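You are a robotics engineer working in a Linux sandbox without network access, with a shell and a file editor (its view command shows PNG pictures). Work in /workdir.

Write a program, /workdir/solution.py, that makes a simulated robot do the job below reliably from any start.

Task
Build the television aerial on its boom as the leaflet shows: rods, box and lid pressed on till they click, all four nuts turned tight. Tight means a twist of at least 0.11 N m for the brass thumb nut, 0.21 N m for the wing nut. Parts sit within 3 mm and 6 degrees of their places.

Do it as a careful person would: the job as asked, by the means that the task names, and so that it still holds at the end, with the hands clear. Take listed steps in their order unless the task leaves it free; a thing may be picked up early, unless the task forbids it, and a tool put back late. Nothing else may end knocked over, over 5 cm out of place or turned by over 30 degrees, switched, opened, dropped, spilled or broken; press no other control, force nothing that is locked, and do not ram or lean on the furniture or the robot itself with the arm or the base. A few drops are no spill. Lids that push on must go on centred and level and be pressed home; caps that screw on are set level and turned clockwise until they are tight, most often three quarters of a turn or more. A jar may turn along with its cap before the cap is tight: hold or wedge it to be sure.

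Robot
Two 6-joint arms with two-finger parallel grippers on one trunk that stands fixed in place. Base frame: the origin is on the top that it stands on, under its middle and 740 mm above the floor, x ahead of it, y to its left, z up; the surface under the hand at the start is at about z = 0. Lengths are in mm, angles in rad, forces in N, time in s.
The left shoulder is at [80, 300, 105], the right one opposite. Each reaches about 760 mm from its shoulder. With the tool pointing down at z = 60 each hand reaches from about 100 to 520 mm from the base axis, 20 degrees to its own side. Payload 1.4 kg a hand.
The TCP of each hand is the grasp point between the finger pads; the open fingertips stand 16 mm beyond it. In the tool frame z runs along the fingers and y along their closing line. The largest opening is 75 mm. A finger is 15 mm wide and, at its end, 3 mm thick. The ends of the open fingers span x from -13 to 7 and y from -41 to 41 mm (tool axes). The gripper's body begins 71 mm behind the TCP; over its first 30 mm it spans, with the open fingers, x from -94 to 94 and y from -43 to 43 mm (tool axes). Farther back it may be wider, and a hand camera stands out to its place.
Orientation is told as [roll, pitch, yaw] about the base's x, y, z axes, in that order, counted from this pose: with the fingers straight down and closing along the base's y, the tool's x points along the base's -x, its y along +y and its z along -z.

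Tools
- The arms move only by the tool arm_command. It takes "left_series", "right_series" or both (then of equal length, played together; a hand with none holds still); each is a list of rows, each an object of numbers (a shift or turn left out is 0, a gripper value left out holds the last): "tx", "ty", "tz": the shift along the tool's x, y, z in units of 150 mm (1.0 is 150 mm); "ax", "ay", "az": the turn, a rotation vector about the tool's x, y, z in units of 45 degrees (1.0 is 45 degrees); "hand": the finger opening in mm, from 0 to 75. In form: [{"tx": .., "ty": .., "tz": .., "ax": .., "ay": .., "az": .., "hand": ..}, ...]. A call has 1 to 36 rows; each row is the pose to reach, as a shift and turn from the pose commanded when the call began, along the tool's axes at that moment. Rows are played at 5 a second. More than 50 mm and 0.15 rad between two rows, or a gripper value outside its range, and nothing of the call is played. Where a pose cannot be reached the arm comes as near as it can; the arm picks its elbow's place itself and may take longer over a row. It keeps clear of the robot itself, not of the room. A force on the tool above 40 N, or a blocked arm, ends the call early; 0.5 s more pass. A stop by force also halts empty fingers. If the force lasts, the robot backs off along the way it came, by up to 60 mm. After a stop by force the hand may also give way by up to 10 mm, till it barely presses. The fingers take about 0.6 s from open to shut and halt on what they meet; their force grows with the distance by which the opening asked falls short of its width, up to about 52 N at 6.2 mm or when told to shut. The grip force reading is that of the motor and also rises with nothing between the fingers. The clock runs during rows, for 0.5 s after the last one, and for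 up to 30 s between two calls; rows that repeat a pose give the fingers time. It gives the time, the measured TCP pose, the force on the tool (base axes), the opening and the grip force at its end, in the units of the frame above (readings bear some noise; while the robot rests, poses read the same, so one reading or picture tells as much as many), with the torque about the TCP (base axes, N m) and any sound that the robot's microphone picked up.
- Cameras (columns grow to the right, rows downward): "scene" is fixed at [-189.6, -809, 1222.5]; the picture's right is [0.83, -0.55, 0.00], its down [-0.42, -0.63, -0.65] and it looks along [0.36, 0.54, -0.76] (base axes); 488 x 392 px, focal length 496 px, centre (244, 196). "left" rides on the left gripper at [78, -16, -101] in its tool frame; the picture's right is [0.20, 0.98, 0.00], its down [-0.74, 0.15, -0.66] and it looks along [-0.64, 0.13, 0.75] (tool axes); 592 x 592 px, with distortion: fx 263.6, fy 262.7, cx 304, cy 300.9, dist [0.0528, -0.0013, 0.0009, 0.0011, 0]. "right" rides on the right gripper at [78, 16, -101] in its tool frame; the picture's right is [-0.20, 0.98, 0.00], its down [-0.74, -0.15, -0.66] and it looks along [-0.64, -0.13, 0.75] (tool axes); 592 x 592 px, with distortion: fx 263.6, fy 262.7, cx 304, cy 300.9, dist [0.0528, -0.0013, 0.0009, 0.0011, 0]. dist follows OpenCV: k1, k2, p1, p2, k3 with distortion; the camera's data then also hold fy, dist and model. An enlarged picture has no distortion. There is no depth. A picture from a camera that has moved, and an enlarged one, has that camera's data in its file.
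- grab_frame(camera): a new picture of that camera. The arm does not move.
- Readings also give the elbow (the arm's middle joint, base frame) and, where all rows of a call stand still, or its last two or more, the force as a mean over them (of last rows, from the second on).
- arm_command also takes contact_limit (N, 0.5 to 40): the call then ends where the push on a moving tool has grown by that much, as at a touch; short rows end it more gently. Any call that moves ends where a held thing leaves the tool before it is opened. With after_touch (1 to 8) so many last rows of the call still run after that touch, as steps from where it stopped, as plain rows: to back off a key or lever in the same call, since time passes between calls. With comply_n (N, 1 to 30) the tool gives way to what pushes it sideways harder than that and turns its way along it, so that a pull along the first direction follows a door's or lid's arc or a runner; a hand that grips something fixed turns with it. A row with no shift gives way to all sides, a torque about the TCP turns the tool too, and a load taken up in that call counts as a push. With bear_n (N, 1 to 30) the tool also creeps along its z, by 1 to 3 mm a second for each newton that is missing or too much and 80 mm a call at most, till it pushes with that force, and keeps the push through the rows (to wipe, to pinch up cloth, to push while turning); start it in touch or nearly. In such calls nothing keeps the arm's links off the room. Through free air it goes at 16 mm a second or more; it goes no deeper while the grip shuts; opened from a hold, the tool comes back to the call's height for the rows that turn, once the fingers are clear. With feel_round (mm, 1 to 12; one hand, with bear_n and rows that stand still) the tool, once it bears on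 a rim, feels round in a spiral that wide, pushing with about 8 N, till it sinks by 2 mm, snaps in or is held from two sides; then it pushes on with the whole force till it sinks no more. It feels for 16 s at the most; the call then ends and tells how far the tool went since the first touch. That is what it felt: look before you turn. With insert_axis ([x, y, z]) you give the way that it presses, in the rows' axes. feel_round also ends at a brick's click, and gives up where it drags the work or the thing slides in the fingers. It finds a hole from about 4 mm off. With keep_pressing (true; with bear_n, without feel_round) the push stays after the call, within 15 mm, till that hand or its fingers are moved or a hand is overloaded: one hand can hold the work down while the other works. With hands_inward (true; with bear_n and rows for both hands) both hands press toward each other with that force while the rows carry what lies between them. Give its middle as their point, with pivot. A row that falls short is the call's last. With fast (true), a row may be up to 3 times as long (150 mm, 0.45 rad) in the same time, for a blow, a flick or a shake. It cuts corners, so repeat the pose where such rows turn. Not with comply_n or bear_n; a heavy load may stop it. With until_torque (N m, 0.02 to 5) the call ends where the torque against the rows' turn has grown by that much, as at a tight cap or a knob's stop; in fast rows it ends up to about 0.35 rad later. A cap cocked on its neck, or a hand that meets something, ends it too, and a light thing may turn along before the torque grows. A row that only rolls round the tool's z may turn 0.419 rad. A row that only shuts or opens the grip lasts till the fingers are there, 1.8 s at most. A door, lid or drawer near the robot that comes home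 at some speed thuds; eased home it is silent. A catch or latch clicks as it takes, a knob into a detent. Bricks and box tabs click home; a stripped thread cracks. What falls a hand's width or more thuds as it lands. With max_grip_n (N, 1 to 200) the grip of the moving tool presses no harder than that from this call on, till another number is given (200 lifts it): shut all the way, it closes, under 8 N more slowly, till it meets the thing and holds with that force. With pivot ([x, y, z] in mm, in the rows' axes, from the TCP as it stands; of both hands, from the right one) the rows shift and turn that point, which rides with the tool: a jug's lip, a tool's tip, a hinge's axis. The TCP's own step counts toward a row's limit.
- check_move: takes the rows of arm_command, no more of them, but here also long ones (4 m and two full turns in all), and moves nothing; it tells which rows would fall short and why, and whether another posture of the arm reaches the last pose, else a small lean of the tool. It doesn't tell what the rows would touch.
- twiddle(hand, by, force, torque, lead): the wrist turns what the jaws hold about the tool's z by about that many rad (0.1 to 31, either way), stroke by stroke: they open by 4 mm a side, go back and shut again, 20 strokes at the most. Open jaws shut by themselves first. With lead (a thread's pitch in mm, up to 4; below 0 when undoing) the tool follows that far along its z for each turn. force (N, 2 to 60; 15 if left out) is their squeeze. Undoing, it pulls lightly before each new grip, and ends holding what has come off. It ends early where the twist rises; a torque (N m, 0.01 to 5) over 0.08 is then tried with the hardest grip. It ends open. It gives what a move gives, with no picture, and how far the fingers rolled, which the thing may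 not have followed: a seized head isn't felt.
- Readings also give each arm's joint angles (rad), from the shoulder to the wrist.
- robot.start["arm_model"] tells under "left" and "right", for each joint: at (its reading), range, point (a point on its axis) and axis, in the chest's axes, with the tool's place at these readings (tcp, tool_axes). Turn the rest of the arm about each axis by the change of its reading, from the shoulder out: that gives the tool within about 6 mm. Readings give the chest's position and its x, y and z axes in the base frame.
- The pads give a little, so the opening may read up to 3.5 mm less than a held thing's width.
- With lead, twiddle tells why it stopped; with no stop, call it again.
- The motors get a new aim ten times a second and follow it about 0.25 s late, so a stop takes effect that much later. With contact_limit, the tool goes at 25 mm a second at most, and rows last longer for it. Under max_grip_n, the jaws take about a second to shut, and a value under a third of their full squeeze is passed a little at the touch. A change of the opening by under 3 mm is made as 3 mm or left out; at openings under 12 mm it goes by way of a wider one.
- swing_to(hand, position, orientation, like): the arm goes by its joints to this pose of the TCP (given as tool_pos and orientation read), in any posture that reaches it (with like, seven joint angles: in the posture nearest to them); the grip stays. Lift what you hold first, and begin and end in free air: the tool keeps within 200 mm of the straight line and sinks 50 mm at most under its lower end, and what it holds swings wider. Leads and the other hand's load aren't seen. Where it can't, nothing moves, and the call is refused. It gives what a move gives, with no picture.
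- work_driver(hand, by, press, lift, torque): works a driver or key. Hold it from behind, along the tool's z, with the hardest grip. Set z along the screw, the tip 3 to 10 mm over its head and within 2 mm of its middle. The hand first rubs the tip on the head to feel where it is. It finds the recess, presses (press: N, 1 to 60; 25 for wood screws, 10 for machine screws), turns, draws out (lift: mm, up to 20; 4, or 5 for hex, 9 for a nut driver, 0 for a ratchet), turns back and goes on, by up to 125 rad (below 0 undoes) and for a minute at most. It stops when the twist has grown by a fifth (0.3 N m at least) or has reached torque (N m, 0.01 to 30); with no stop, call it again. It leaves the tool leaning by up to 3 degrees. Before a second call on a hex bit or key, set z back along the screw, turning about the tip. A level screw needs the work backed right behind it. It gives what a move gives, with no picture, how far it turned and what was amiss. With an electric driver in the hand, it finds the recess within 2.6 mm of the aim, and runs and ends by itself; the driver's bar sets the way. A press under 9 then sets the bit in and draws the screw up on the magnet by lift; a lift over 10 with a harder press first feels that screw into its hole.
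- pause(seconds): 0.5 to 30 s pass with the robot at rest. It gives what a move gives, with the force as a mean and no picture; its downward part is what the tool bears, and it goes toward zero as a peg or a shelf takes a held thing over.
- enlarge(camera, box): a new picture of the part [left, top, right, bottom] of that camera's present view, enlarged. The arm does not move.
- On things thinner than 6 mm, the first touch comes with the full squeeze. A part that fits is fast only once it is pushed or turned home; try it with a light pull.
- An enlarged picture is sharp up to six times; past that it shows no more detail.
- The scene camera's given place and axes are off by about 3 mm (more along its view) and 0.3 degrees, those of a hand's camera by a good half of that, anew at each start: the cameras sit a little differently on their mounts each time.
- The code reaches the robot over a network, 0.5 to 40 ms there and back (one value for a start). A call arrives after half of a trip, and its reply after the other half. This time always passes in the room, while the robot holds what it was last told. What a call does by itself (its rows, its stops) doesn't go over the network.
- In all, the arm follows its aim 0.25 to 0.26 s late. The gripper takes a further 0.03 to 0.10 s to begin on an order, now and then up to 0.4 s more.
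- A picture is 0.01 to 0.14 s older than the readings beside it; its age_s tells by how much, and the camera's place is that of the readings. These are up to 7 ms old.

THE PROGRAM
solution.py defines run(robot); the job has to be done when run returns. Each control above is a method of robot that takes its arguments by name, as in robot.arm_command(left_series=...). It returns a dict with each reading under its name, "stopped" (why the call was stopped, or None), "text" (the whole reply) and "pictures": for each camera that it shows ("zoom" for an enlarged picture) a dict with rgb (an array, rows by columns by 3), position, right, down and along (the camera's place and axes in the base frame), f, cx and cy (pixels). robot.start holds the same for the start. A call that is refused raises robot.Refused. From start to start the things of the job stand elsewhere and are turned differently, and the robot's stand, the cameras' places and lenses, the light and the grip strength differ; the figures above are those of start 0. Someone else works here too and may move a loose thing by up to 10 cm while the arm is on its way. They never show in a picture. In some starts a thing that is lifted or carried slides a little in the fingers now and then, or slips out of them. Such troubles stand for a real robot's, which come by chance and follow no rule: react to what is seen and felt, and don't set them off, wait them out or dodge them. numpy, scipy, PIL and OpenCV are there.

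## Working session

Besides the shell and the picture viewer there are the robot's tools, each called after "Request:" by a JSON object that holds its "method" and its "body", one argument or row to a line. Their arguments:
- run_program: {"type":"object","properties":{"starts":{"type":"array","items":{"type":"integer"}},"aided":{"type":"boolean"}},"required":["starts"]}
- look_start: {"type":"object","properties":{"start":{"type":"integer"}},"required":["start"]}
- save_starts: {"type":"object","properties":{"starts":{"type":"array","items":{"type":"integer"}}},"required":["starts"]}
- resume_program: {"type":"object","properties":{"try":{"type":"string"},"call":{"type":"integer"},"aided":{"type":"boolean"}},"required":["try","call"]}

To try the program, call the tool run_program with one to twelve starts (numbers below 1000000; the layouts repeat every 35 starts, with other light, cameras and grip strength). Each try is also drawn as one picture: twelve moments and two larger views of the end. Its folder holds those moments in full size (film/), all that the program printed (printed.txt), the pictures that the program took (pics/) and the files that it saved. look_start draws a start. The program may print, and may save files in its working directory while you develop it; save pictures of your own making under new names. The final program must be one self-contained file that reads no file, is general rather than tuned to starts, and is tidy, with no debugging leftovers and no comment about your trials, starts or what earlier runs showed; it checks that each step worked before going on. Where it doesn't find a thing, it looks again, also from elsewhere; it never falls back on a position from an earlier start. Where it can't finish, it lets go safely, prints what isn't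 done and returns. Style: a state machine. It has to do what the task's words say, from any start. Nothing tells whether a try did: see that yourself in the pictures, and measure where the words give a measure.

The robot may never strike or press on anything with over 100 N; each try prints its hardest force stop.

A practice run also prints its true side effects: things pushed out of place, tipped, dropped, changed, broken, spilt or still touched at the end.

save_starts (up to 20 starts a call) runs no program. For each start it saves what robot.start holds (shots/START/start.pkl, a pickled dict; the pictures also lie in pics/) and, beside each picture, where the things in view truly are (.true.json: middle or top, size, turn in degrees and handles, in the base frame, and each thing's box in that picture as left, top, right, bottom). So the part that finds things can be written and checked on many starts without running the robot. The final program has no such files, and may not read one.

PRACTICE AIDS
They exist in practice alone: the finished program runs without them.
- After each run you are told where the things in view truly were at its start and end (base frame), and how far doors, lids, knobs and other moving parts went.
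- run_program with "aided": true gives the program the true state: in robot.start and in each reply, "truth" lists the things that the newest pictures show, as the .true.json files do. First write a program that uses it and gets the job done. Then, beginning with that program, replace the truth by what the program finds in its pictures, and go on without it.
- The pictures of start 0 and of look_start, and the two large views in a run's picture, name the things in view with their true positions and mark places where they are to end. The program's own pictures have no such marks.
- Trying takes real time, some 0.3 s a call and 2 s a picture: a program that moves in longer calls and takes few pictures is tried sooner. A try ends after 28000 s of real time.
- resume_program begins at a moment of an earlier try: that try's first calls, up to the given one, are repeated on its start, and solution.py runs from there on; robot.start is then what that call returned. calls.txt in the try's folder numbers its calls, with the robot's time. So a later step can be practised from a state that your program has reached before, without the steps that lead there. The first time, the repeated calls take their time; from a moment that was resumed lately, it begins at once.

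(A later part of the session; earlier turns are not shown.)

```bash
cd /workdir; cat src/i_grasp.py
```

```text
# ---------------------------------------------------------------------------
# Grasps, and chains of them that bring a part from where it lies to its seat
# ---------------------------------------------------------------------------

SLACK = 7.0                                  # between each open finger and the part
HOVER = 55.0                                 # how far behind a grasp the hand stops to look


@dataclass(eq=False)
class Grasp:
    pose: np.ndarray        # the tool, in the part's frame
    width: float
    cost: float             # 0 for a sure grasp
    mounts: bool = False    # whether the part can be put in its seat with it


def closing_axes(axis, angle):
    """Tool axes that close along this axis, pointing down (or along y) and then turned about it."""
    way = rot(axis * angle * DEG) @ (Y if axis[2] else -Z)
    return np.array([cross(axis, way), axis, way]).T


def pinches(axis, width, spot, beyond, angles, cost=0.0, mounts=False):
    """Grasps whose fingertips reach so far beyond a spot, from these directions (degrees)."""
    return [Grasp(pose(spot, closing_axes(axis, angle)) @ shift(0, 0, beyond - TIP), width,
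                  cost + mounts * abs(angle) / 60, mounts) for angle in angles]


def scoops(rest, axis, width, spot, tilts, cost=0.0):
    """Grasps of a spot that lies so low that the fingertips have to go right down to the table."""
    grasps, tips = [], fingers(width).points
    for sign, tilt in itertools.product((1, -1), tilts):
        R = closing_axes((sign * rest[:3, :3] @ axis).round(2), tilt)
        heights = tips @ R[2]
        foot = np.average(tips @ R.T, 0, np.exp(heights.min() - heights))
        grasps.append(Grasp(inv(rest) @ pose((*(carry(rest, spot) - foot)[:2], 0.3 - heights.min()), R), width, cost))
    return grasps


def span(kind, G, margin=0.5):
    """How far to either side of the tool the part reaches, where the fingers pass."""
    x, y, z = carry(inv(G), kind.fine_skin).T
    between = y[(z < TIP + margin) & (x < 5.7 + margin) & (x > 0.9 * (z - TIP) - 5.1 - margin)]
    return np.abs(between).max(initial=0)


def rod_grasps(half):
    around = np.arange(0, 360, 15)
    grasps = pinches(Y, 16, (0, 0, 8), 4, (-30, -20, -10, 0, 10, 20, 30), mounts=True)
    grasps += pinches(Y, 16, (0, 0, 8), 4, (-45, 45), 0.3)
    grasps += pinches(X, 24, (0, 0, 5), -5, [s * a for s in (1, -1) for a in (38, 43, 48, 53, 128, 135, 142)], 0.2)
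    for s in (1, -1):
        grasps += pinches(X * s, 24, (0, 0, 15.5), 3, around[4:9], 0.4) + pinches(X * s, 24, (0, 0, -5.5), 3, around[16:21], 0.4)
        for axis, x in itertools.product((Y, Z), (26, half - 16)):
            grasps += pinches(axis, 6, (s * x, 0, 5), 4, [a for a in around if abs(math.cos(a * DEG)) > 0.65], 0.5 + x / 100)
    return grasps


def grasp_table():
    upright, tilted, around = (-30, -20, -10, 0, 10, 20, 30), (-48, -40, 40, 48), np.arange(0, 360, 15)
    table = {
        ROD: rod_grasps(64), REFLECTOR: rod_grasps(115),
        BLOCK: pinches(X, 18, (0, 0, 7), 4, upright, mounts=True) + pinches(X, 18, (0, 0, 7), 3, (150, 180, 210), 0.3)
        + [g for y in (26, -26) for axis, width in ((X, 20), (Z, 22))
           for g in pinches(axis, width, (0, y, 11), 5, (*around, -50, 50), 0.5)]
        + pinches(Y, 72, (0, 0, 11), 4, around, 2),
        STRAP: pinches(X, 18, (0, 0, 14), 6, upright, mounts=True) + pinches(X, 18, (0, 0, 14), 5, tilted, 0.2)
        + pinches(X, 18, (0, 0, 12), 2, (150, 180, 210), 0.3) + pinches(Y, 72, (0, 0, 2), 4, around, 2),
        WING_NUT: pinches(X, 30, (0, 0, 17.5), 3.5, (0,), mounts=True) + pinches(X, 30, (0, 0, 17.5), 4, around, 0.3)
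        + scoops(WING_NUT.rests[1], X, 30, (0, 0, 17.5), (-47, -44, -30, -15, 0, 15, 30, 36, 38), 0.3),
        BASE: pinches(Y, 35.6, (0, 0, 7), 2.6, (-8, 0, 8), mounts=True) + pinches(Y, 43, (0, 0, 1.5), 5, around, 0.5)
        + pinches(X, 47.8, (0, 0, 17), 3, around, 1) + pinches(X, 23.6, (0, 0, -7), 3, around, 1),
        DIPOLE: [g for s in (1, -1) for g in pinches(Y * s, 13.8, (0, 0, 22), 5, upright, mounts=True)
                 + pinches(Y * s, 13.8, (0, 0, 22), 5, tilted, 0.3) + pinches(X * s, 23.6, (0, 0, 23), 5, around, 0.5)
                 + pinches(X * s, 23.6, (0, 0, 4), 3, around, 0.8)],
        BOARD: pinches(Y, 14.4, (0, 0, 7), 3.8, (-20, -10, 0, 10, 20), mounts=True)
        + pinches(Y, 14.4, (0, 0, 8), 2, (-48, -40, -30, 30, 40, 48), 0.4) + pinches(X, 12, (0, 0, 8), 2, upright + tilted, 0.4)
        + pinches(X, 58, (0, 0, 1), 4, around, 1) + pinches(Y, 22, (0, 0, 1), 4, around, 1),
        THUMB_NUT: pinches(X, 14, (0, 0, 17), 6.5, (0,), mounts=True) + pinches(X, 14, (0, 0, 9), 3, (*around, -40, 40), 0.3),
        LID: pinches(Y, 43, (0, 0, 30), 2.5, (0,), mounts=True) + pinches(Y, 43, (0, 0, 20), 5, around, 0.3)
        + pinches(Z, 35, (0, 0, 17.5), -8, around, 0.5)}
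    return {kind: [g for g in grasps if 0 < span(kind, g.pose) < g.width / 2 + 0.6] for kind, grasps in table.items()}


GRASPS = grasp_table()


def opening_for(width):
    return min(75, round(width + 2 * SLACK))


def awkwardness(margin):
    """The cost of a posture with this margin to the joints' ends."""
    return np.where(margin > 0.004, np.clip(1 - margin / 0.15, 0, 1) ** 2, np.inf)


def access_cost(around, T, opening, rise=30.0, back=HOVER):
    """How awkward it is to bring the open hand to these poses, along itself or from above."""
    poses = np.array([T, T @ shift(0, 0, -15), T @ shift(0, 0, -back), shift(0, 0, rise) @ T])
    q, margin = around.arm.solve(poses)
    cost = awkwardness(margin.min(0))
    able = np.isfinite(cost)
    tips = around.tight.clearance(hand_points(opening)[0], poses[:, able]).min(0)
    bulk = around.bulk_clearance(q[:, able], poses[:, able], opening).min(0)
    cost[able] += np.where((tips > 0) & (bulk > 3), np.clip(1 - bulk / 14, 0, 1) ** 2, np.inf)
    return cost


def setting_down(kind, rest, G, width, lenient=False):
    """The pose in which a part that is held so can be let go to settle at a rest, and its tilt from there.

    The part is tilted about the closing line if the hand would meet the table otherwise; leniently, also raised a little."""
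    tips, body = hand_points(opening_for(width))
    rock = (kind.rock if rest is kind.rests[0] else 0.001) + 3.1 * DEG * lenient
    for drop, tilt in itertools.product((0, 1.5, 3.5) if lenient else (0,), sorted(np.arange(-30, 31, 3) * DEG, key=abs)):
        if abs(tilt) <= rock:
            P = turn((rest @ G)[:3, 1], tilt) @ rest
            P[2, 3] += drop - carry(P, kind.shape.points)[:, 2].min()
            if carry(P @ G, tips)[:, 2].min() > 0 and carry(P @ G, body)[:, 2].min() > 5:
                return P, abs(tilt) + 0.1 * drop
    return None, 0.0


@functools.lru_cache(None)
def hands_at_rests(kind):
    """For each rest: the grasps that clear the table, as their numbers, tool poses and the tilts that they need."""
    table = []
    for rest in kind.rests:
        rows = []
        for (i, grasp), twin in itertools.product(enumerate(GRASPS[kind]), kind.twins[::1 + len(kind.twins) // 8]):
            P, tilt = setting_down(kind, rest, twin @ grasp.pose, grasp.width)
            if P is not None:
                rows.append((i, P @ twin @ grasp.pose, tilt))
        table.append([np.array(column) for column in zip(*rows)])
    return table


@dataclass
class Hold:
    """One way to put a hand round a part."""
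    arm: Arm
    grasp: Grasp
    tool: np.ndarray
    opening: int
    cost: float

    def follow(self, part, P):
        """The part has been found at a new pose: move the hold with it, but not into the table."""
        part.pose, self.tool = P, P @ inv(part.pose) @ self.tool
        floor = np.clip(carry(P, part.kind.shape.points)[:, 2].min(), -4, 3)
        self.tool[2, 3] += max(0.0, floor + 0.3 - carry(self.tool, hand_points(self.opening)[0])[:, 2].min())


class Planner:
    """Finds the cheapest chain of grasps from where a part lies to its seat, setting it down between them.

    A table of costs has a column for each arm and grasp.  The costs at the places for setting down
    are first guessed from the arms' reach, and worked out in full where a chain makes use of them."""
    REGRASP = 1.2
    SKEWS = [(yaw, side) for yaw in (0, 15, -15, 30, -30, 42, -42) for side in (0, 10, -10)]

    def __init__(self, cell, part, seat):
        self.cell, self.part, self.kind, self.seat = cell, part, part.kind, seat
        self.grasps = GRASPS[part.kind]
        self.around = [cell.obstacles(arm, part) for arm in cell.arms]
        self.own = np.tile([grasp.cost for grasp in self.grasps], 2)
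        self.last = self.row(self.holds(seat.pose(cell.boom), [grasp.mounts for grasp in self.grasps], self.SKEWS[:1], seat.entry + 8, 20))
        self.places, self.checked = [], set()
        self.put = self.take = np.zeros((0, len(self.own)))

    def row(self, holds):
        return np.array([holds[column].cost if column in holds else np.inf for column in range(len(self.own))])

    def best_holds(self, numbers, tools, widths, costs, *room):
        """Of these tool poses, the best for each arm and grasp."""
        holds, openings = {}, np.array([opening_for(width) for width in widths])
        for (k, around), opening in itertools.product(enumerate(self.around), np.unique(openings).tolist()):
            chosen = np.flatnonzero(openings == opening)
            for j, cost in zip(chosen, access_cost(around, tools[chosen], opening, *room) + costs[chosen]):
                column = k * len(self.grasps) + numbers[j]
                if cost < (holds[column].cost if column in holds else np.inf):
                    holds[column] = Hold(around.arm, self.grasps[numbers[j]], tools[j], opening, cost)
        return holds

    def holds(self, P, allowed, skews, *room):
        """The holds of the part at a pose.  A hand that comes askew squares the part as it shuts."""
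        options = []
        for i, twin in itertools.product(np.flatnonzero(allowed), self.kind.twins):
            grasp = self.grasps[i]
            T = P @ twin @ grasp.pose
            pinch, level_way = carry(T, (0, 0, TIP - 4)), unit(cross(T[:3, 1], Z))
            for yaw, side in skews if T[2, 2] < -0.5 else ():
                tool = pose(pinch, rot(Z * yaw * DEG) @ rot(level_way * side * DEG)) @ pose(-pinch) @ T
                options.append((i, tool, abs(yaw) / 25 + abs(side) / 12))
        if not options:
            return {}
        numbers, tools, costs = (np.array(column) for column in zip(*options))
        able = np.max([around.arm.solve(tools)[1] for around in self.around], axis=0) > 0
        able &= (tools[:, 2, :3] @ hand_points(20)[1].T).min(1) + tools[:, 2, 3] > 0
        widths = np.array([max(self.grasps[i].width, 2 * span(self.kind, inv(P) @ T) if cost and ok else 0)
                           for i, T, cost, ok in zip(numbers, tools, costs, able)])
        able &= (widths < 58) | (costs == 0)
        widths = np.where(costs > 0, 4 * np.ceil(widths / 4), widths)
        return self.best_holds(numbers[able], tools[able], widths[able], costs[able], *room)

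    def free_spots(self):
        """Roomy spots of the table, within easy reach."""
        heights = self.around[0].tight
        room = cv2.distanceTransform((heights.cells[::5, ::5] == 0).astype(np.uint8), cv2.DIST_L2, 3) * 5
        xy = np.stack(np.mgrid[:room.shape[0], :room.shape[1]], -1) * 5 + heights.CORNER
        reach = np.min([np.abs(np.linalg.norm(xy - arm.base[:2], axis=2) - 290) for arm in self.cell.arms], axis=0)
        (near, _), (right, left) = WORK_AREA
        x, y = np.moveaxis(xy - self.cell.boom[:2, 3], -1, 0)
        room = np.minimum(room, np.maximum(np.abs(x) - np.where(np.abs(y - 130) < 80, 130, 80), np.abs(y) - 300))
        merit = np.minimum(room, 80) * (reach < 125) * (x > near + 50) * (y > right + 50) * (y < left - 50) - reach / 8
        spots = []
        while len(spots) < 12 and merit.max() > 20:
            spots.append(xy.reshape(-1, 2)[np.argmax(merit)])
            merit[np.linalg.norm(xy - spots[-1], axis=2) < 75] = 0
        return spots

    def add_places(self):
        """Add poses for setting the part down, with hopeful costs."""
        frames = [shift(*spot, 0) @ turn(Z, yaw * DEG) for spot in self.free_spots() for yaw in range(0, 360, 30)]
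        for number, (rest, columns) in enumerate(zip(self.kind.rests, hands_at_rests(self.kind))):
            steady = norm(self.kind.settled(rest)[2] - rest[2]) < 0.01
            fits = [F for F in frames if self.around[0].loose.clearance(self.kind.skin, F @ rest) > -0.5]
            if not (columns and fits and steady):
                continue
            numbers, tools, tilts = columns
            T = np.array(fits)[:, None] @ tools
            put, take = np.full((2, len(fits), len(self.own)), np.inf)
            for k, around in enumerate(self.around):
                costs = awkwardness(around.arm.solve(T @ shift(0, 0, -HOVER / 2))[1])
                for j, column in enumerate(k * len(self.grasps) + numbers):
                    put[:, column] = np.minimum(put[:, column], costs[:, j] + 2 * tilts[j])
                    take[:, column] = np.minimum(take[:, column], costs[:, j] + (np.inf if tilts[j] else 0))
            ends = np.array([self.part.core, self.seat.pose(self.cell.boom)[:3, 3]])
            self.places += [(F, number, np.linalg.norm(ends - F[:3, 3], axis=1).sum() / 1500) for F in fits]
            self.put, self.take = np.r_[self.put, put], np.r_[self.take, take]

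    def check(self, index):
        """Work out the costs at one place in full."""
        frame, number, _ = self.places[index]
        numbers, tools, tilts = hands_at_rests(self.kind)[number]
        widths = np.array([self.grasps[i].width for i in numbers])
        self.put[index] = self.row(self.best_holds(numbers, frame @ tools, widths, 2 * tilts))
        self.take[index] = np.where(np.isfinite(self.take[index]), self.put[index], np.inf)
        self.checked.add(index)

    def values(self):
        """The cost of the rest of the chain: from each hold, and from each place."""
        held, fixed = self.last, self.REGRASP + np.array([place[2] for place in self.places])
        for _ in range(4):
            lying = fixed + (self.take + self.own + held).min(1)
            held = np.minimum(self.last, (self.put + lying[:, None]).min(0, initial=np.inf))
        return held, lying

    def chain(self, first):
        """The cheapest chain that begins with these costs: its cost, its first column, and its places."""
        while True:
            held, lying = self.values()
            column = start = np.argmin(first + held)
            cost, places = first[start] + held[start], []
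            while np.isfinite(cost) and held[column] < self.last[column] and len(places) < 5:
                places.append(np.argmin(self.put[:, column] + lying))
                column = np.argmin(self.take[places[-1]] + self.own + held)
            if self.checked.issuperset(places):
                return cost, start, places
            for index in set(places) - self.checked:
                self.check(index)

    def first_hold(self):
        """The hold to begin with, or None if there is no chain."""
        best = (math.inf, None)
        for skews, enough in ((self.SKEWS[:1], self.REGRASP), (self.SKEWS[:1], 4.4), (self.SKEWS, math.inf)):
            if enough > self.REGRASP and not self.places:
                self.add_places()
            holds = self.holds(self.part.pose, np.ones(len(self.grasps)), skews)
            cost, column, _ = self.chain(self.row(holds) + self.own)
            if cost < best[0]:
                best = cost, holds[column]
            if best[0] < enough:
                break
        return best[1]

    def destination(self, arm, G, width, opening):
        """Where best to set down the part, which is held so: the part's pose there, or None."""
        if not self.places:
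            self.add_places()
        around = self.around[self.cell.arms.index(arm)]
        frames, numbers = np.array([place[0] for place in self.places]), np.array([place[1] for place in self.places])
        costs, poses = np.full(len(frames), np.inf), frames.copy()
        for (number, rest), twin in itertools.product(enumerate(self.kind.rests), self.kind.twins):
            P, tilt = setting_down(self.kind, rest, twin @ G, width, True)
            if P is not None:
                chosen = np.flatnonzero(numbers == number)
                cost = access_cost(around, frames[chosen] @ P @ twin @ G, opening) + 2 * tilt
                better = chosen[cost < costs[chosen]]
                poses[better], costs[chosen] = frames[better] @ P @ twin, np.minimum(costs[chosen], cost)
        while True:
            total = costs + self.values()[1]
            best = np.argmin(total)
            if best in self.checked or total[best] == np.inf:
                return poses[best] if total[best] < np.inf else None
            self.check(best)
```

```bash
cd /workdir; cat src/k_mount.py src/l_screw.py dev/dbg.py dev/m9.py dev/m1.py dev/build.py dev/l.sh dev/env.py
```

```text
FIRST_ROLL = -1.75                           # rad: the wrist's roll when it begins to turn a nut


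class Fitter:
    """Brings a held part to its seat, guided by pictures that show both the part and what it goes on."""
    TRIES = [(0, 0), (0, 0), (0.9, 0), (-0.9, 0), (0, 0.8), (0, -0.8), (1.8, 0), (-1.8, 0),
             (1, 1), (-1, -1), (1, -1), (-1, 1), (2.7, 0), (-2.7, 0)]       # mm, along the tool's x and y

    def __init__(self, cell, load, seat):
        self.cell, self.load, self.arm, self.seat, self.boom = cell, load, load.arm, seat, cell.boom
        under = [part for part in cell.parts if part.mounted and part.kind is BASE]
        on_base = under and load.kind in (DIPOLE, BOARD, THUMB_NUT)
        self.guide, self.guide_place = (BASE.shape, shift(0, BOX_HOLE, BOOM_TOP)) if on_base else (BOOM, np.eye(4))
        twins = load.kind.twins
        if seat.fixing == "screws":
            twins = [turn(Z, yaw * DEG) for yaw in range(0, 360, 5)]
        tools = np.array([seat.pose(cell.boom) @ shift(0, 0, 2.5) @ twin @ load.G for twin in twins])
        costs = access_cost(cell.obstacles(self.arm), tools, load.opening, seat.entry + 5, 20)
        if seat.fixing == "screws":
            costs += 5 * np.abs(self.arm.roll(self.arm.solve(tools)[0]) - FIRST_ROLL)
        self.cost, self.twin = costs.min(), twins[np.argmin(costs)]

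    def tool_at(self, height, yaw=0.0):
        """The tool's pose with the part so high above its seat."""
        return self.seat.pose(self.boom) @ shift(0, 0, height) @ turn(Z, yaw) @ self.twin @ self.load.G

    def offset(self):
        """The nudge of the part's key point from its place, along the boom's axes."""
        key = shift(*self.seat.key)
        return gap(key, inv(self.seat.pose(self.boom)) @ self.arm.pose @ inv(self.load.G) @ inv(self.twin) @ key)

    @property
    def height(self):
        return self.offset()[2]

    def slopes(self):
        """How the offset changes with each joint."""
        key = carry(self.load.part.pose @ inv(self.twin), self.seat.key)
        return np.kron(np.eye(2), self.boom[:3, :3].T) @ lever(key - self.arm.pose[:3, 3]) @ self.arm.jacobian(self.arm.q)

    def blockers(self, without):
        move = self.boom @ inv(self.cell.boom)
        things = [(part.kind.shape, move @ part.pose) for part in self.cell.parts if part.mounted]
        things += [(self.load.kind.shape, self.load.part.pose), (BOOM, self.boom), self.load.hand()]
        return [thing for thing in things if thing[0] is not without]

    def find_guide(self, shape, place, view, shift_mm, turn_deg):
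        expected = self.boom @ place
        about = lever(expected[:3, 3] - self.seat.pose(self.boom)[:3, 3])
        found = seek(shape, expected, view, about @ np.linalg.inv(trust(shift_mm, turn_deg)) @ about.T, self.blockers(shape))
        if found.score > 0.45:
            self.boom = found.pose @ inv(place)
        return found.score > 0.45

    def look_wide(self):
        view = self.arm.look()
        if not self.load.examine(view, [self.load.G], 1.5, 2.5):
            raise Trouble(f"the {self.load.kind.name} does not show in the hand")
        if not self.find_guide(BOOM, np.eye(4), view, 2.0, 0.6):
            raise Trouble("the boom does not show under the hand")

    def look_close(self):
        seat = np.clip(self.load.kind.skin, (-42, -42, -15), (42, 42, 0))
        if self.seat.fixing == "clicks":
            seat = np.r_[seat, [(0, -52, 0)]]
        view = self.arm.look(np.r_[self.load.close_up(), carry(self.seat.pose(self.boom), seat)], 1.1)
        self.load.examine(view, [self.load.G], 0.6, 1.0)
        self.find_guide(self.guide, self.guide_place, view, (1.0, 1.0, 0.1), 0.1)

    def steer(self, across, height):
        """Move the key point by the fewest joints: the wrist's for the side, the shoulder's for the height."""
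        off, J = self.offset(), self.slopes()
        miss = np.r_[np.subtract(across, off[:2]), height - off[2], -off[5]]
        miss[2:] *= np.abs(miss[2:]) > (1.2, 0.015 if self.seat.fixing != "screws" else np.inf)
        joints = [3, 4] + [1] * bool(miss[2]) + [5] * bool(miss[3])
        rows = [0, 1] + [2] * bool(miss[2]) + [5] * bool(miss[3])
        steps = np.zeros(6)
        steps[joints] = np.linalg.solve(J[np.ix_(rows, joints)], miss[np.minimum(rows, 3)])
        stopped = self.arm.inch(steps)
        self.load.moved(stopped)
        return np.abs(steps).max() > JUMP / 2

    def dip(self, height):
        """Lower or raise the part by the shoulder alone, which keeps it on its line."""
        goal = self.arm.q + np.eye(6)[1] * (height - self.height) / self.slopes()[2, 1]
        self.load.moved(self.arm.follow(np.linspace(self.arm.q, goal, 3)[1:]))

    def line_up(self, bias):
        """Hold the part just above its entry, off its line by a bias along the tool's x and y."""
        across = (self.boom[:3, :3].T @ self.arm.pose[:3, :2] @ bias)[:2]
        for _ in range(5):
            self.look_close()
            if norm(self.offset()[:2] - across) < 0.45 or not self.steer(across, self.seat.entry + 2.5):
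                return

    def enter(self):
        """Get the part onto its studs or into its hole, and down to its stop.

        A picture tells depth worst.  Where the part lands on the entry's rim, its height is known from that touch."""
        entry, stop, lifted = self.seat.entry, self.seat.stop, 0.0
        self.load.carry_to(self.tool_at(entry + 14))
        self.look_wide()
        self.load.move(self.tool_at(entry + 3), step_mm=4, step_rad=0.03)
        for bias in self.TRIES:
            self.line_up(bias)
            self.dip(entry - 5.5)
            self.look_close()
            if self.height > entry - 2.8:
                lift = np.clip(lifted + self.height + 0.4 - entry, -2, 2) - lifted
                self.boom, lifted = shift(0, 0, lift) @ self.boom, lifted + lift
                self.dip(entry + 3)
            else:
                self.lower(stop - 2)
                if self.height < stop + 2.8:
                    return
                self.load.move(self.tool_at(entry + 3), step_mm=3)
        raise Trouble(f"the {self.load.kind.name} does not go on")

    def lower(self, height):
        """Slide the part down toward this height, till it is stopped."""
        self.load.move(self.tool_at(height), step_mm=3)
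        self.look_close()

    def press(self):
        clicked = self.arm.press(self.tool_at(self.height))
        self.load.moved(None)
        return clicked




@dataclass
class Thread:
    pitch: float            # mm
    tight: float            # N m, as the task asks
    wanted: float           # N m, as read: with the joint's friction, and with room to spare
    behind: float           # rad by which the pads lag the nut, so that their squeeze helps to turn it


THREADS = {WING_NUT: Thread(1.0, 0.21, 0.37, 0.13), THUMB_NUT: Thread(0.7, 0.11, 0.23, 0.0)}


class Winder:
    """Turns a nut that is on its stud, stroke by stroke.  nut is its pose as this arm meets it."""

    def __init__(self, cell, arm, seat):
        self.cell, self.arm, self.seat, self.kind, self.thread = cell, arm, seat, seat.kind, THREADS[seat.kind]
        self.grasp = next(grasp for grasp in GRASPS[seat.kind] if grasp.mounts)
        self.opening = self.grasp.width + 11
        self.nut = self.upright(seat.part.pose)
        self.G = inv(self.nut) @ arm.pose

    @staticmethod
    def upright(T):
        return shift(0, 0, T[2, 3]) @ level(T)

    def twist(self):
        return self.arm.reply[self.arm.side + "_torque"][2]

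    def turned(self, angle):
        return self.nut @ shift(0, 0, -self.thread.pitch * angle / (2 * math.pi)) @ turn(Z, -angle)

    def room(self):
        """The turns, from here to the end of the wrist's roll."""
        turns = np.arange(0.13, 4.4, 0.13)
        q, margin = self.arm.solve(np.array([self.turned(a) @ self.G for a in turns]))
        return turns[np.cumprod((margin > 0.0) & (self.arm.roll(q) < -FIRST_ROLL + 0.2)) > 0]

    def wind(self, turns, **options):
        """Turn the nut clockwise, bearing on it lightly.  Returns why the robot stopped early, or None."""
        path = self.arm.solve(np.array([self.turned(a) @ self.G for a in turns]))[0]
        stopped = self.arm.follow(path, push=-2.5 * Z, **options)
        short = (gap(self.turned(turns[-1]) @ self.G, self.arm.pose)[5] + 0.3) % (2 * math.pi) - 0.3
        self.nut = self.turned(turns[-1] - short)
        return stopped

    def regrip(self, force, behind):
        """Let go of the nut, turn the hand back as far as it goes, and take hold again."""
        arm, G = self.arm, turn(Z, behind) @ self.grasp.pose
        arm.grip(self.opening)
        now = gap(self.nut @ G, arm.pose)[5]
        backs = np.arange(-0.5, 0.75, 1 / len(self.kind.twins)) * 2 * math.pi
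        rolls = arm.roll(arm.q) - 0.92 * (backs - now)
        q, margin = arm.solve(np.array([self.nut @ turn(Z, back) @ G for back in backs]))
        back = backs[(margin > 0) & (arm.roll(q) > FIRST_ROLL - 0.2) & (np.abs(arm.roll(q) - rolls) < 1)].max()
        turns = np.linspace(now, back, 3 + int(abs(back - now) / 0.13))[1:]
        rises = np.minimum(4, 8 * np.minimum(np.abs(turns - now), np.abs(back - turns)))
        path = [self.nut @ shift(0, 0, rise) @ turn(Z, a) @ G for a, rise in zip(turns, rises)]
        stopped = arm.follow(arm.solve(np.array(path))[0])
        self.nut = self.nut @ turn(Z, back)
        self.look()
        arm.settle(self.nut @ G, 1.5)
        arm.grip(0, max_grip_n=force)
        self.G = inv(self.nut) @ arm.pose
        if stopped or abs(arm.opening - self.grasp.width + 1) > 3:
            raise Trouble(f"the fingers did not shut on the {self.kind.name}")

    def look(self):
        view = self.arm.look(carry(self.nut, self.kind.skin), 1.6)
        doubt = np.linalg.inv(trust((1.5, 1.5, 1.0), (0.7, 0.7, 6 if self.kind is WING_NUT else 0.1)))
        found = seek(self.kind.shape, self.nut, view, doubt, self.cell.blockers(self.arm, self.seat.part))
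        if found.score > 0.5:
            self.nut = self.upright(found.pose)

    def tighten(self):
        """Turn by small steps with the hardest grip.  Returns the greatest twist that has been read."""
        self.regrip(200, self.thread.behind)
        twists = [0.0, 0.0]
        for angle in np.arange(0.06, min(self.room()[-1], 1.6), 0.06):
            q = self.arm.solve(self.turned(angle) @ self.G)[0]
            if self.arm.send([q + self.arm.strain(q, -2.5 * Z) - self.arm.droop] * 2):
                break
            twists.append(self.twist())
            means = np.convolve(twists, np.ones(3) / 3, "valid")
            if means[-1] > self.thread.wanted or means[-1] < 0.7 * means.max() > 0.7 * self.thread.tight:
                break
        self.nut = self.turned(-gap(self.nut @ self.G, self.arm.pose)[5])
        self.arm.send([self.arm.motors - self.arm.droop])
        return np.convolve(twists + [0], np.ones(3) / 3, "valid").max()

    def run_down(self):
        for _ in range(40):
            turns = self.room()
            stopped = len(turns) and self.wind(turns, until_torque=0.5 * self.thread.tight)
            if (stopped or self.twist() > 0.7 * self.thread.tight) and self.tighten() > self.thread.wanted - 0.03:
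                return
            self.regrip(GRIP, self.thread.behind / 2)
        raise Trouble(f"the {self.kind.name} does not get tight")
# ---- dev harness
import pickle,time,os,sys,traceback
_f=None;_t0=time.time();NCALL=[0];CLOCK=[0];PICN=[0];TRUTH={}
_print=print
def print(*a):
    global _f
    _f=_f or open('dbg.txt','w');_f.write('[%d %.0fs r%.0f c%.0f] '%(NCALL[0],CLOCK[0],time.time()-_t0,time.process_time())+' '.join(map(str,a))+'\n');_f.flush()
np.set_printoptions(precision=2,suppress=True,linewidth=200)
class Spy:
    def __init__(s,robot): s.r=robot;s.start=robot.start;s.Refused=robot.Refused
    def __getattr__(s,n):
        f=getattr(s.r,n)
        def g(**k):
            NCALL[0]+=1
            r=f(**k);CLOCK[0]=r.get('clock',CLOCK[0])
            TRUTH['now']=r.get('truth') or TRUTH.get('now')
            extra={a:b for a,b in r.items() if a not in s.start and a not in('truth','pictures','text','stopped','taken') and not any(w in a for w in('mean','allow a turn','times; it'))}
            if r.get('stopped') or extra: print('   !',n,r.get('stopped'),extra)
            return r
        return g
def mm(d): return np.r_[d[:3],d[3:]/DEG].round(2)
def snap(name,view,items,blockers=()):
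    im=view.rgb.copy()
    for j,(shape,T) in enumerate(items):
        line=outline(shape,T,view,blockers,260)
        if len(line.points)<2: continue
        uv,n,sc=trace(line,T,view);w=np.hypot(.25*sc,.7);off,cl=edge_offsets(view,uv,n,w)
        for u,g in zip(uv,cl*(np.abs(off)<1.2*w)): cv2.circle(im,(int(u[0]*16),int(u[1]*16)),20,((0,255,0),(0,255,255))[j%2] if g>.5 else (255,0,0),-1,cv2.LINE_AA,4)
    PICN[0]+=1;cv2.imwrite('d%04d_%03d_%s.jpg'%(NCALL[0],PICN[0],name.replace(' ','_')),im[...,::-1])
ARMF='mount friction droop slack motors q pose opening force aim aim_known hand errors'.split()
def save(cell,name,**extra):
    d=dict(n=NCALL[0],arms=[{k:getattr(a,k) for k in ARMF} for a in cell.arms],boom=cell.boom,leaflet=cell.leaflet,active=cell.arms.index(cell.active) if cell.active else None,
      parts=[dict(vars(p),kind=p.kind.name) for p in cell.parts],extra=extra)
    pickle.dump(d,open('ck%04d_%s.pkl'%(NCALL[0],name.replace(' ','_')),'wb'))
    if not os.path.exists('start.pkl'): pickle.dump({k:v for k,v in cell.robot.start.items()},open('start.pkl','wb'))
def restore(robot,path,make):
    d=pickle.load(open(path,'rb'));now=robot.start;robot.start=pickle.load(open(os.path.dirname(path)+'/start.pkl','rb'));NCALL[0]=d['n']
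    cell=make(robot)
    for a,s in zip(cell.arms,d['arms']): a.__dict__.update(s)
    cell.surveyed=True;cell.boom,cell.leaflet=d['boom'],d['leaflet'];cell.active=None if d['active'] is None else cell.arms[d['active']]
    K={k.name:k for k in KINDS+(UNKNOWN,)};cell.parts=[Part(**dict(p,kind=K[p['kind']])) for p in d['parts']]
    return cell,d['extra']
def listing(cell):
    for p in sorted(cell.parts,key=lambda p:p.kind.name): print('    ',p.kind.name,p.core.round(1),'tilt %.0f score %.2f'%(math.degrees(math.acos(np.clip(p.pose[2,2],-1,1))),p.score),'M'*p.mounted)
def _wrap(cls,name,after):
    f=getattr(cls,name)
    def g(self,*a,**k):
        r=f(self,*a,**k);after(self,r,*a,**k);return r
    setattr(cls,name,g)
_seek=seek;LAST=[]
def seek(*a,**k):
    r=_seek(*a,**k);LAST.append((a[0],r,a[2],a[4] if len(a)>4 else ()));del LAST[:-4];return r
HELD=[0,0]
def _ex(self,ok,view,starts,*a):
    own=min((inv(t@self.grasp.pose)@self.G for t in self.kind.twins),key=lambda M:norm(rotvec(M[:3,:3])))
    HELD[:]=[round(LAST[-1][1].score,2),mm(gap(np.eye(4),own)).round(1)]
    if len(starts)>1 or not ok: print('  held',self.kind.name,ok,[round(l[1].score,2) for l in LAST[-len(starts):]],'G',HELD[1],'gap',self.arm.opening)
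    if len(starts)>1 or not ok: snap('held_'+self.kind.name,view,[(self.kind.shape,self.part.pose)],[self.hand()])
_wrap(Load,'examine',_ex)
def _fg(self,ok,shape,place,view,*a):
    print('  look',*HELD,'guide',round(LAST[-1][1].score,2),mm(gap(self.seat.pose(self.cell.boom),self.seat.pose(self.boom)))[:3].round(1),'off',mm(self.offset()).round(1),tr(self.cell,self.load.part))
    v=view;snap('guide_'+self.load.kind.name,v,[(shape,self.boom@place),(self.load.kind.shape,self.load.part.pose)],[self.load.hand()])
_wrap(Fitter,'find_guide',_fg)
_refind=refind
def refind(part,view,blockers,floor):
    r=_refind(part,view,blockers,floor);print('  refind',part.kind.name,round(r.score,2),'moved',mm(gap(part.pose,r.pose)),'vs rest',mm(gap(part.kind.settled(r.pose,floor),r.pose))[2:5]);snap('hover_'+part.kind.name,view,[(part.kind.shape,r.pose)],blockers);return r
def state(arm,*a):
    print(*a,'p',arm.pose[:3,3].round(1),'F',arm.force,'aim-m',((arm.aim-arm.motors)*1e3).round(),'gap',arm.opening)
def fetch(cell,seat):
    """dev: bring a part of the seat's kind into a mounting grasp"""
    for _ in range(8):
        part=min((p for p in cell.loose() if p.kind is seat.kind),key=lambda p:norm(p.core-seat.pose(cell.boom)[:3,3]))
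        pl=Planner(cell,part,seat);h=pl.first_hold()
        print('PLAN',part.kind.name,part.core.round(),h.arm.side,'w',h.grasp.width,'cost %.2f'%h.cost,'tool z',h.tool[:3,2].round(2),'mounts',h.grasp.mounts)
        if not cell.approach(part,h): continue
        load=cell.pick(part,h)
        if h.grasp.mounts:
            ft=Fitter(cell,load,seat)
            if ft.cost<np.inf: return ft
        P=pl.destination(load.arm,load.G,load.width,load.opening);print('  dest',P[:3,3].round(),'tilt',round(math.degrees(math.acos(P[2,2]))))
        cell.set_down(load,P);state(load.arm,'  set down')
def true(cell,part):
    c=part.core-[cell.boom[0,3]-330,0,0];ts=[t for t in TRUTH.get('now') or [] if t['name'].split()[-1]==part.kind.name.split()[-1] or part.kind.name in t['name']]
    return {k:v for k,v in min(ts,key=lambda t:norm(np.subtract(t['centre'],c))).items() if k not in('name','box','size')} if ts else None
def tr(cell,part):
    t=true(cell,part);return t and 'T%s %d %d'%([int(x) for x in t['centre']],t['yaw'],t['tilt'])
def _dip(self,r,h): print('  dip %.1f -> %.1f'%(h,self.height),self.arm.force)
_wrap(Fitter,'dip',_dip)
_hf=Hold.follow
def _hold_follow(self,part,P):
    print('  hold.follow',mm(gap(part.pose,P)),'floor',carry(P,part.kind.shape.points)[:,2].min().round(1),'score',round(LAST[-1][1].score,2) if LAST else '');_hf(self,part,P)
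Hold.follow=_hold_follow
_st=Arm.settle
def _settle(self,T,*a):
    b=mm(gap(T,self.pose));n=NCALL[0];_st(self,T,*a);print('  settled',b[:3],'->',mm(gap(T,self.pose)),'calls',NCALL[0]-n,'F',self.force)
Arm.settle=_settle
def save_ft(ft,name):
    l=ft.load;save(ft.cell,name,part=ft.cell.parts.index(l.part),G=l.G,grasp=GRASPS[l.kind].index(l.grasp),opening=l.opening,width=l.width,boom=ft.boom,twin=ft.twin)
def restore_ft(cell,e,seat):
    part=cell.parts[e['part']];l=Load(cell,part,Hold(cell.active,GRASPS[part.kind][e['grasp']],None,e['opening'],0));l.G=e['G'];l.width=e.get('width',l.width);ft=Fitter(cell,l,seat);ft.boom,ft.twin=e['boom'],e['twin'];return ft
def quiet():
    global snap
    snap=lambda *a,**k:0
def _wind(self,r,turns,**k): print('  wind %.2f'%turns[-1],r,'z %.1f'%self.nut[2,3],'roll %.2f'%self.arm.roll(self.arm.q),'M',self.twist(),'F',self.arm.force)
_wrap(Winder,'wind',_wind)
def _regrip(self,r,*a): print('  regrip',a,round(LAST[-1][1].score,2),mm(gap(self.grasp.pose,self.G)),'z %.1f'%self.nut[2,3],'gap',self.arm.opening,true(self.cell,self.seat.part))
_wrap(Winder,'regrip',_regrip)
_tw=Winder.tighten
def _tighten(self):
    T=[];f=self.twist;self.twist=lambda:(T.append(f()),T[-1])[1]
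    r=_tw(self);del self.twist;print('  tighten %.2f'%r,T);return r
Winder.tighten=_tighten
def _press(self,r,T): state(self,'  pressed',r,self.heard)
_wrap(Arm,'press',_press)
def mount(cell,seat,ft=None):
    ft=ft or fetch(cell,seat);arm,load=ft.arm,ft.load;save_ft(ft,'held_'+seat.kind.name);ft.enter();seat.part=part=load.part
    if seat.fixing=='screws':
        part.held,part.mounted=False,True;save_ft(ft,'on_'+seat.kind.name);w=Winder(cell,arm,seat);w.run_down();load.opening=w.opening
    elif seat.fixing=='clicks':
        save_ft(ft,'on_'+seat.kind.name);assert ft.press();ft.look_close()
    print('MOUNTED',seat.kind.name,mm(ft.offset()));cell.let_go(load,shift(0,0,45)@arm.pose);part.mounted=True
    part.pose=seat.pose(cell.boom)@turn(Z,math.atan2(part.pose[1,0],part.pose[0,0]) if seat.fixing=='screws' else 0)
    snap('done',arm.look(carry(seat.pose(ft.boom),seat.kind.skin),1.5),[]);print('TRUE',true(cell,part));save(cell,'done_'+seat.kind.name)
# NOZ
def run(robot):
    robot=Spy(robot);cell,e=restore(robot,CK,Hands);S=seats();ft=None;n=sum(p.mounted for p in cell.parts)
    held=[p for p in cell.parts if p.held]
    if held: ft=Fitter(cell,Load(cell,held[0],Hold(cell.active,GRASPS[WING_NUT][0],None,44,0)),S[n]) if 'G' not in e else restore_ft(cell,e,S[n])
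    for seat in S[n:]:
        mount(cell,seat,ft);ft=None
# NOZ
def run(robot):
    robot=Spy(robot);cell=Hands(robot);cell.park_both()
    cell.boom,sc=find_boom(robot);print('boom',cell.boom[:3,3],sc)
    cell.leaflet,sc=scan_table(LEAFLET,scene_view(robot),(520,650),(-550,550),6);print('leaf',cell.leaflet[:3,3],sc)
    cell.calibrate();print('boom',cell.boom[:3,3])
    cell.survey(cell.tiles());listing(cell);save(cell,'survey')
import glob,sys
main=sys.argv[1] if len(sys.argv)>1 else None
parts=[open(f).read() for f in sorted(glob.glob('/workdir/src/[a-z]_*.py')) if not(main and '/z_' in f and 'NOZ' in open(main).read())]
if main:
    parts.append(open('/workdir/dev/dbg.py').read())
    parts.append('CK=%r\n'%(glob.glob('/workdir/runs/'+sys.argv[2]+'*')[0] if len(sys.argv)>2 else None))
    if len(sys.argv)>2: print(parts[-1])
    parts.append(open(main).read())
src=''.join(parts).rstrip()+'\n';compile(src,'solution.py','exec')
open('/workdir/solution.py','w').write(src)
#!/bin/bash
# l.sh [run] : compact log
r=${1:-$(ls /workdir/runs | tail -1)}; sed 's/^\[\([0-9]*\) [^]]*\]/\1/; s/  */ /g' /workdir/runs/$r*/dbg.txt
import sys,pickle,glob,time,json,os
sys.path.insert(0,'/workdir/dev')
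for _f in sorted(glob.glob('/workdir/src/[a-y]_*.py')): exec(compile(open(_f).read(),_f,'exec'))
from vw import sheet
np.set_printoptions(precision=2,suppress=True,linewidth=160)
def draw(view,items,blockers=(),k=1,count=500,crop=None):
    im=cv2.resize(view.rgb,None,fx=k,fy=k,interpolation=cv2.INTER_CUBIC) if k!=1 else view.rgb.copy()
    cols=[(0,255,0),(255,0,255),(0,255,255),(255,0,0),(0,0,255)]
    for j,(shape,T) in enumerate(items):
        line=outline(shape,T,view,blockers,count)
        if len(line.points)==0: continue
        for u in (trace(line,T,view)[0]+.5)*k-.5: cv2.circle(im,(int(u[0]*16),int(u[1]*16)),14,cols[j%5],-1,cv2.LINE_AA,4)
    return im
def rectify(view,T,xs,ys,z,res):
    x,y=np.meshgrid(np.arange(*xs,res),np.arange(*ys,res))
    uv=view.project(carry(T,np.stack([x,y,x*0+z],-1)))
    return cv2.remap(view.rgb,uv.astype(np.float32),None,cv2.INTER_CUBIC)
def unpack(d):
    v=View.__new__(View);v.__dict__.update(d)
    w=View(dict(rgb=d['rgb'],f=1,cx=0,cy=0,right=X,down=Y,along=Z,position=Z));v.colour=w.colour;return v
def lastrun(k=-1): return sorted(glob.glob('/workdir/runs/*'))[k]
def survey(r):
    l=pickle.load(open(f'/workdir/runs/{r}/log.pkl','rb'));l['v']=[unpack(v[4]) for v in l['views']];return l
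SURVEYS=['014_start1','015_start5','016_start0','016_start3','016_start8','016_start14']
NAMES={'short aerial rod':ROD,'long reflector rod':REFLECTOR,'mast clamp block':BLOCK,'mast clamp strap':STRAP,'wing nut':WING_NUT,'brass thumb nut':THUMB_NUT,'junction box base':BASE,'folded dipole':DIPOLE,'matching board':BOARD,'junction box lid':LID}
def drawfit(view,shape,T,blockers=(),size=390,count=250,pad=8):
    line=outline(shape,T,view,blockers,count);uv,n,sc=trace(line,T,view);w=np.hypot(.3*sc,.7);off,cl=edge_offsets(view,uv,n,w)
    lo,hi=uv.min(0)-pad,uv.max(0)+pad;c=(lo+hi)/2;k=size/(hi-lo).max()
    M=np.array([[k,0,size/2-k*c[0]],[0,k,size/2-k*c[1]]]);im=cv2.warpAffine(view.rgb,M,(size,size),flags=cv2.INTER_CUBIC)
    for u,g in zip(uv*k+M[:,2],cl*(np.abs(off)<1.2*w)): cv2.circle(im,(int(u[0]*16),int(u[1]*16)),18,(0,255,0) if g>.5 else (255,0,0),-1,cv2.LINE_AA,4)
    return im
def gather(kind,S=None,runs=None,border=90,thr=.45):
    obs=[];S=S or kind.shape
    for r in runs or SURVEYS:
        l=survey(r)
        for t in l['truth'].values():
            if NAMES.get(t['name']) is not kind: continue
            c=np.array(t['centre'])+[l['boom'][0,3]-330,0,0]
            for (side,q,P,m,_),v in zip(l['views'],l['v']):
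                if not v.inside(v.project(c[None]),border).all() or gripper(75).hides(carry(inv(P),c[None]),carry(inv(P),v.pose[:3,3]),15)[0]: continue
                rest=kind.rests[1] if t['tilt']>45 else kind.rests[0];best=None
                for y in (0,90,180,-90):
                    T=shift(c[0],c[1],0)@turn(Z,(t['yaw']+y)*DEG)@rest
                    for T0 in slide(S,[T],v,12):
                        T0=kind.dropped(T0,v,0)
                        f=fit(S,T0,[v],trust((8,8,1.2),(.5,.5,10)),(),np.geomspace(2.5,.3,6),count=200)
                        if best is None or f.score>best.score: best=f;E=T0
                if best and best.score>thr: obs.append(dict(views=[v],T=best.pose,E=E,prior=trust((8,8,1.2),(.5,.5,10)),score=best.score))
    return obs
def offline(ck):
    exec(open('/workdir/dev/dbg.py').read().split('def listing')[0].replace('def print','def _p'),globals())
    class R: start={};Refused=Exception
    return restore(R(),glob.glob('/workdir/runs/'+ck+'*')[0],Hands)[0]
def tilt(T): return round(math.degrees(math.acos(np.clip(T[2,2],-1,1))))

def picview(run,k=-1,pat='*'):
    f=sorted(glob.glob('/workdir/runs/'+run+'*/pics/'+pat+'.png'))[k];d=json.load(open(f[:-3]+'json'));d['rgb']=cv2.imread(f)[...,::-1];return View(d)
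```

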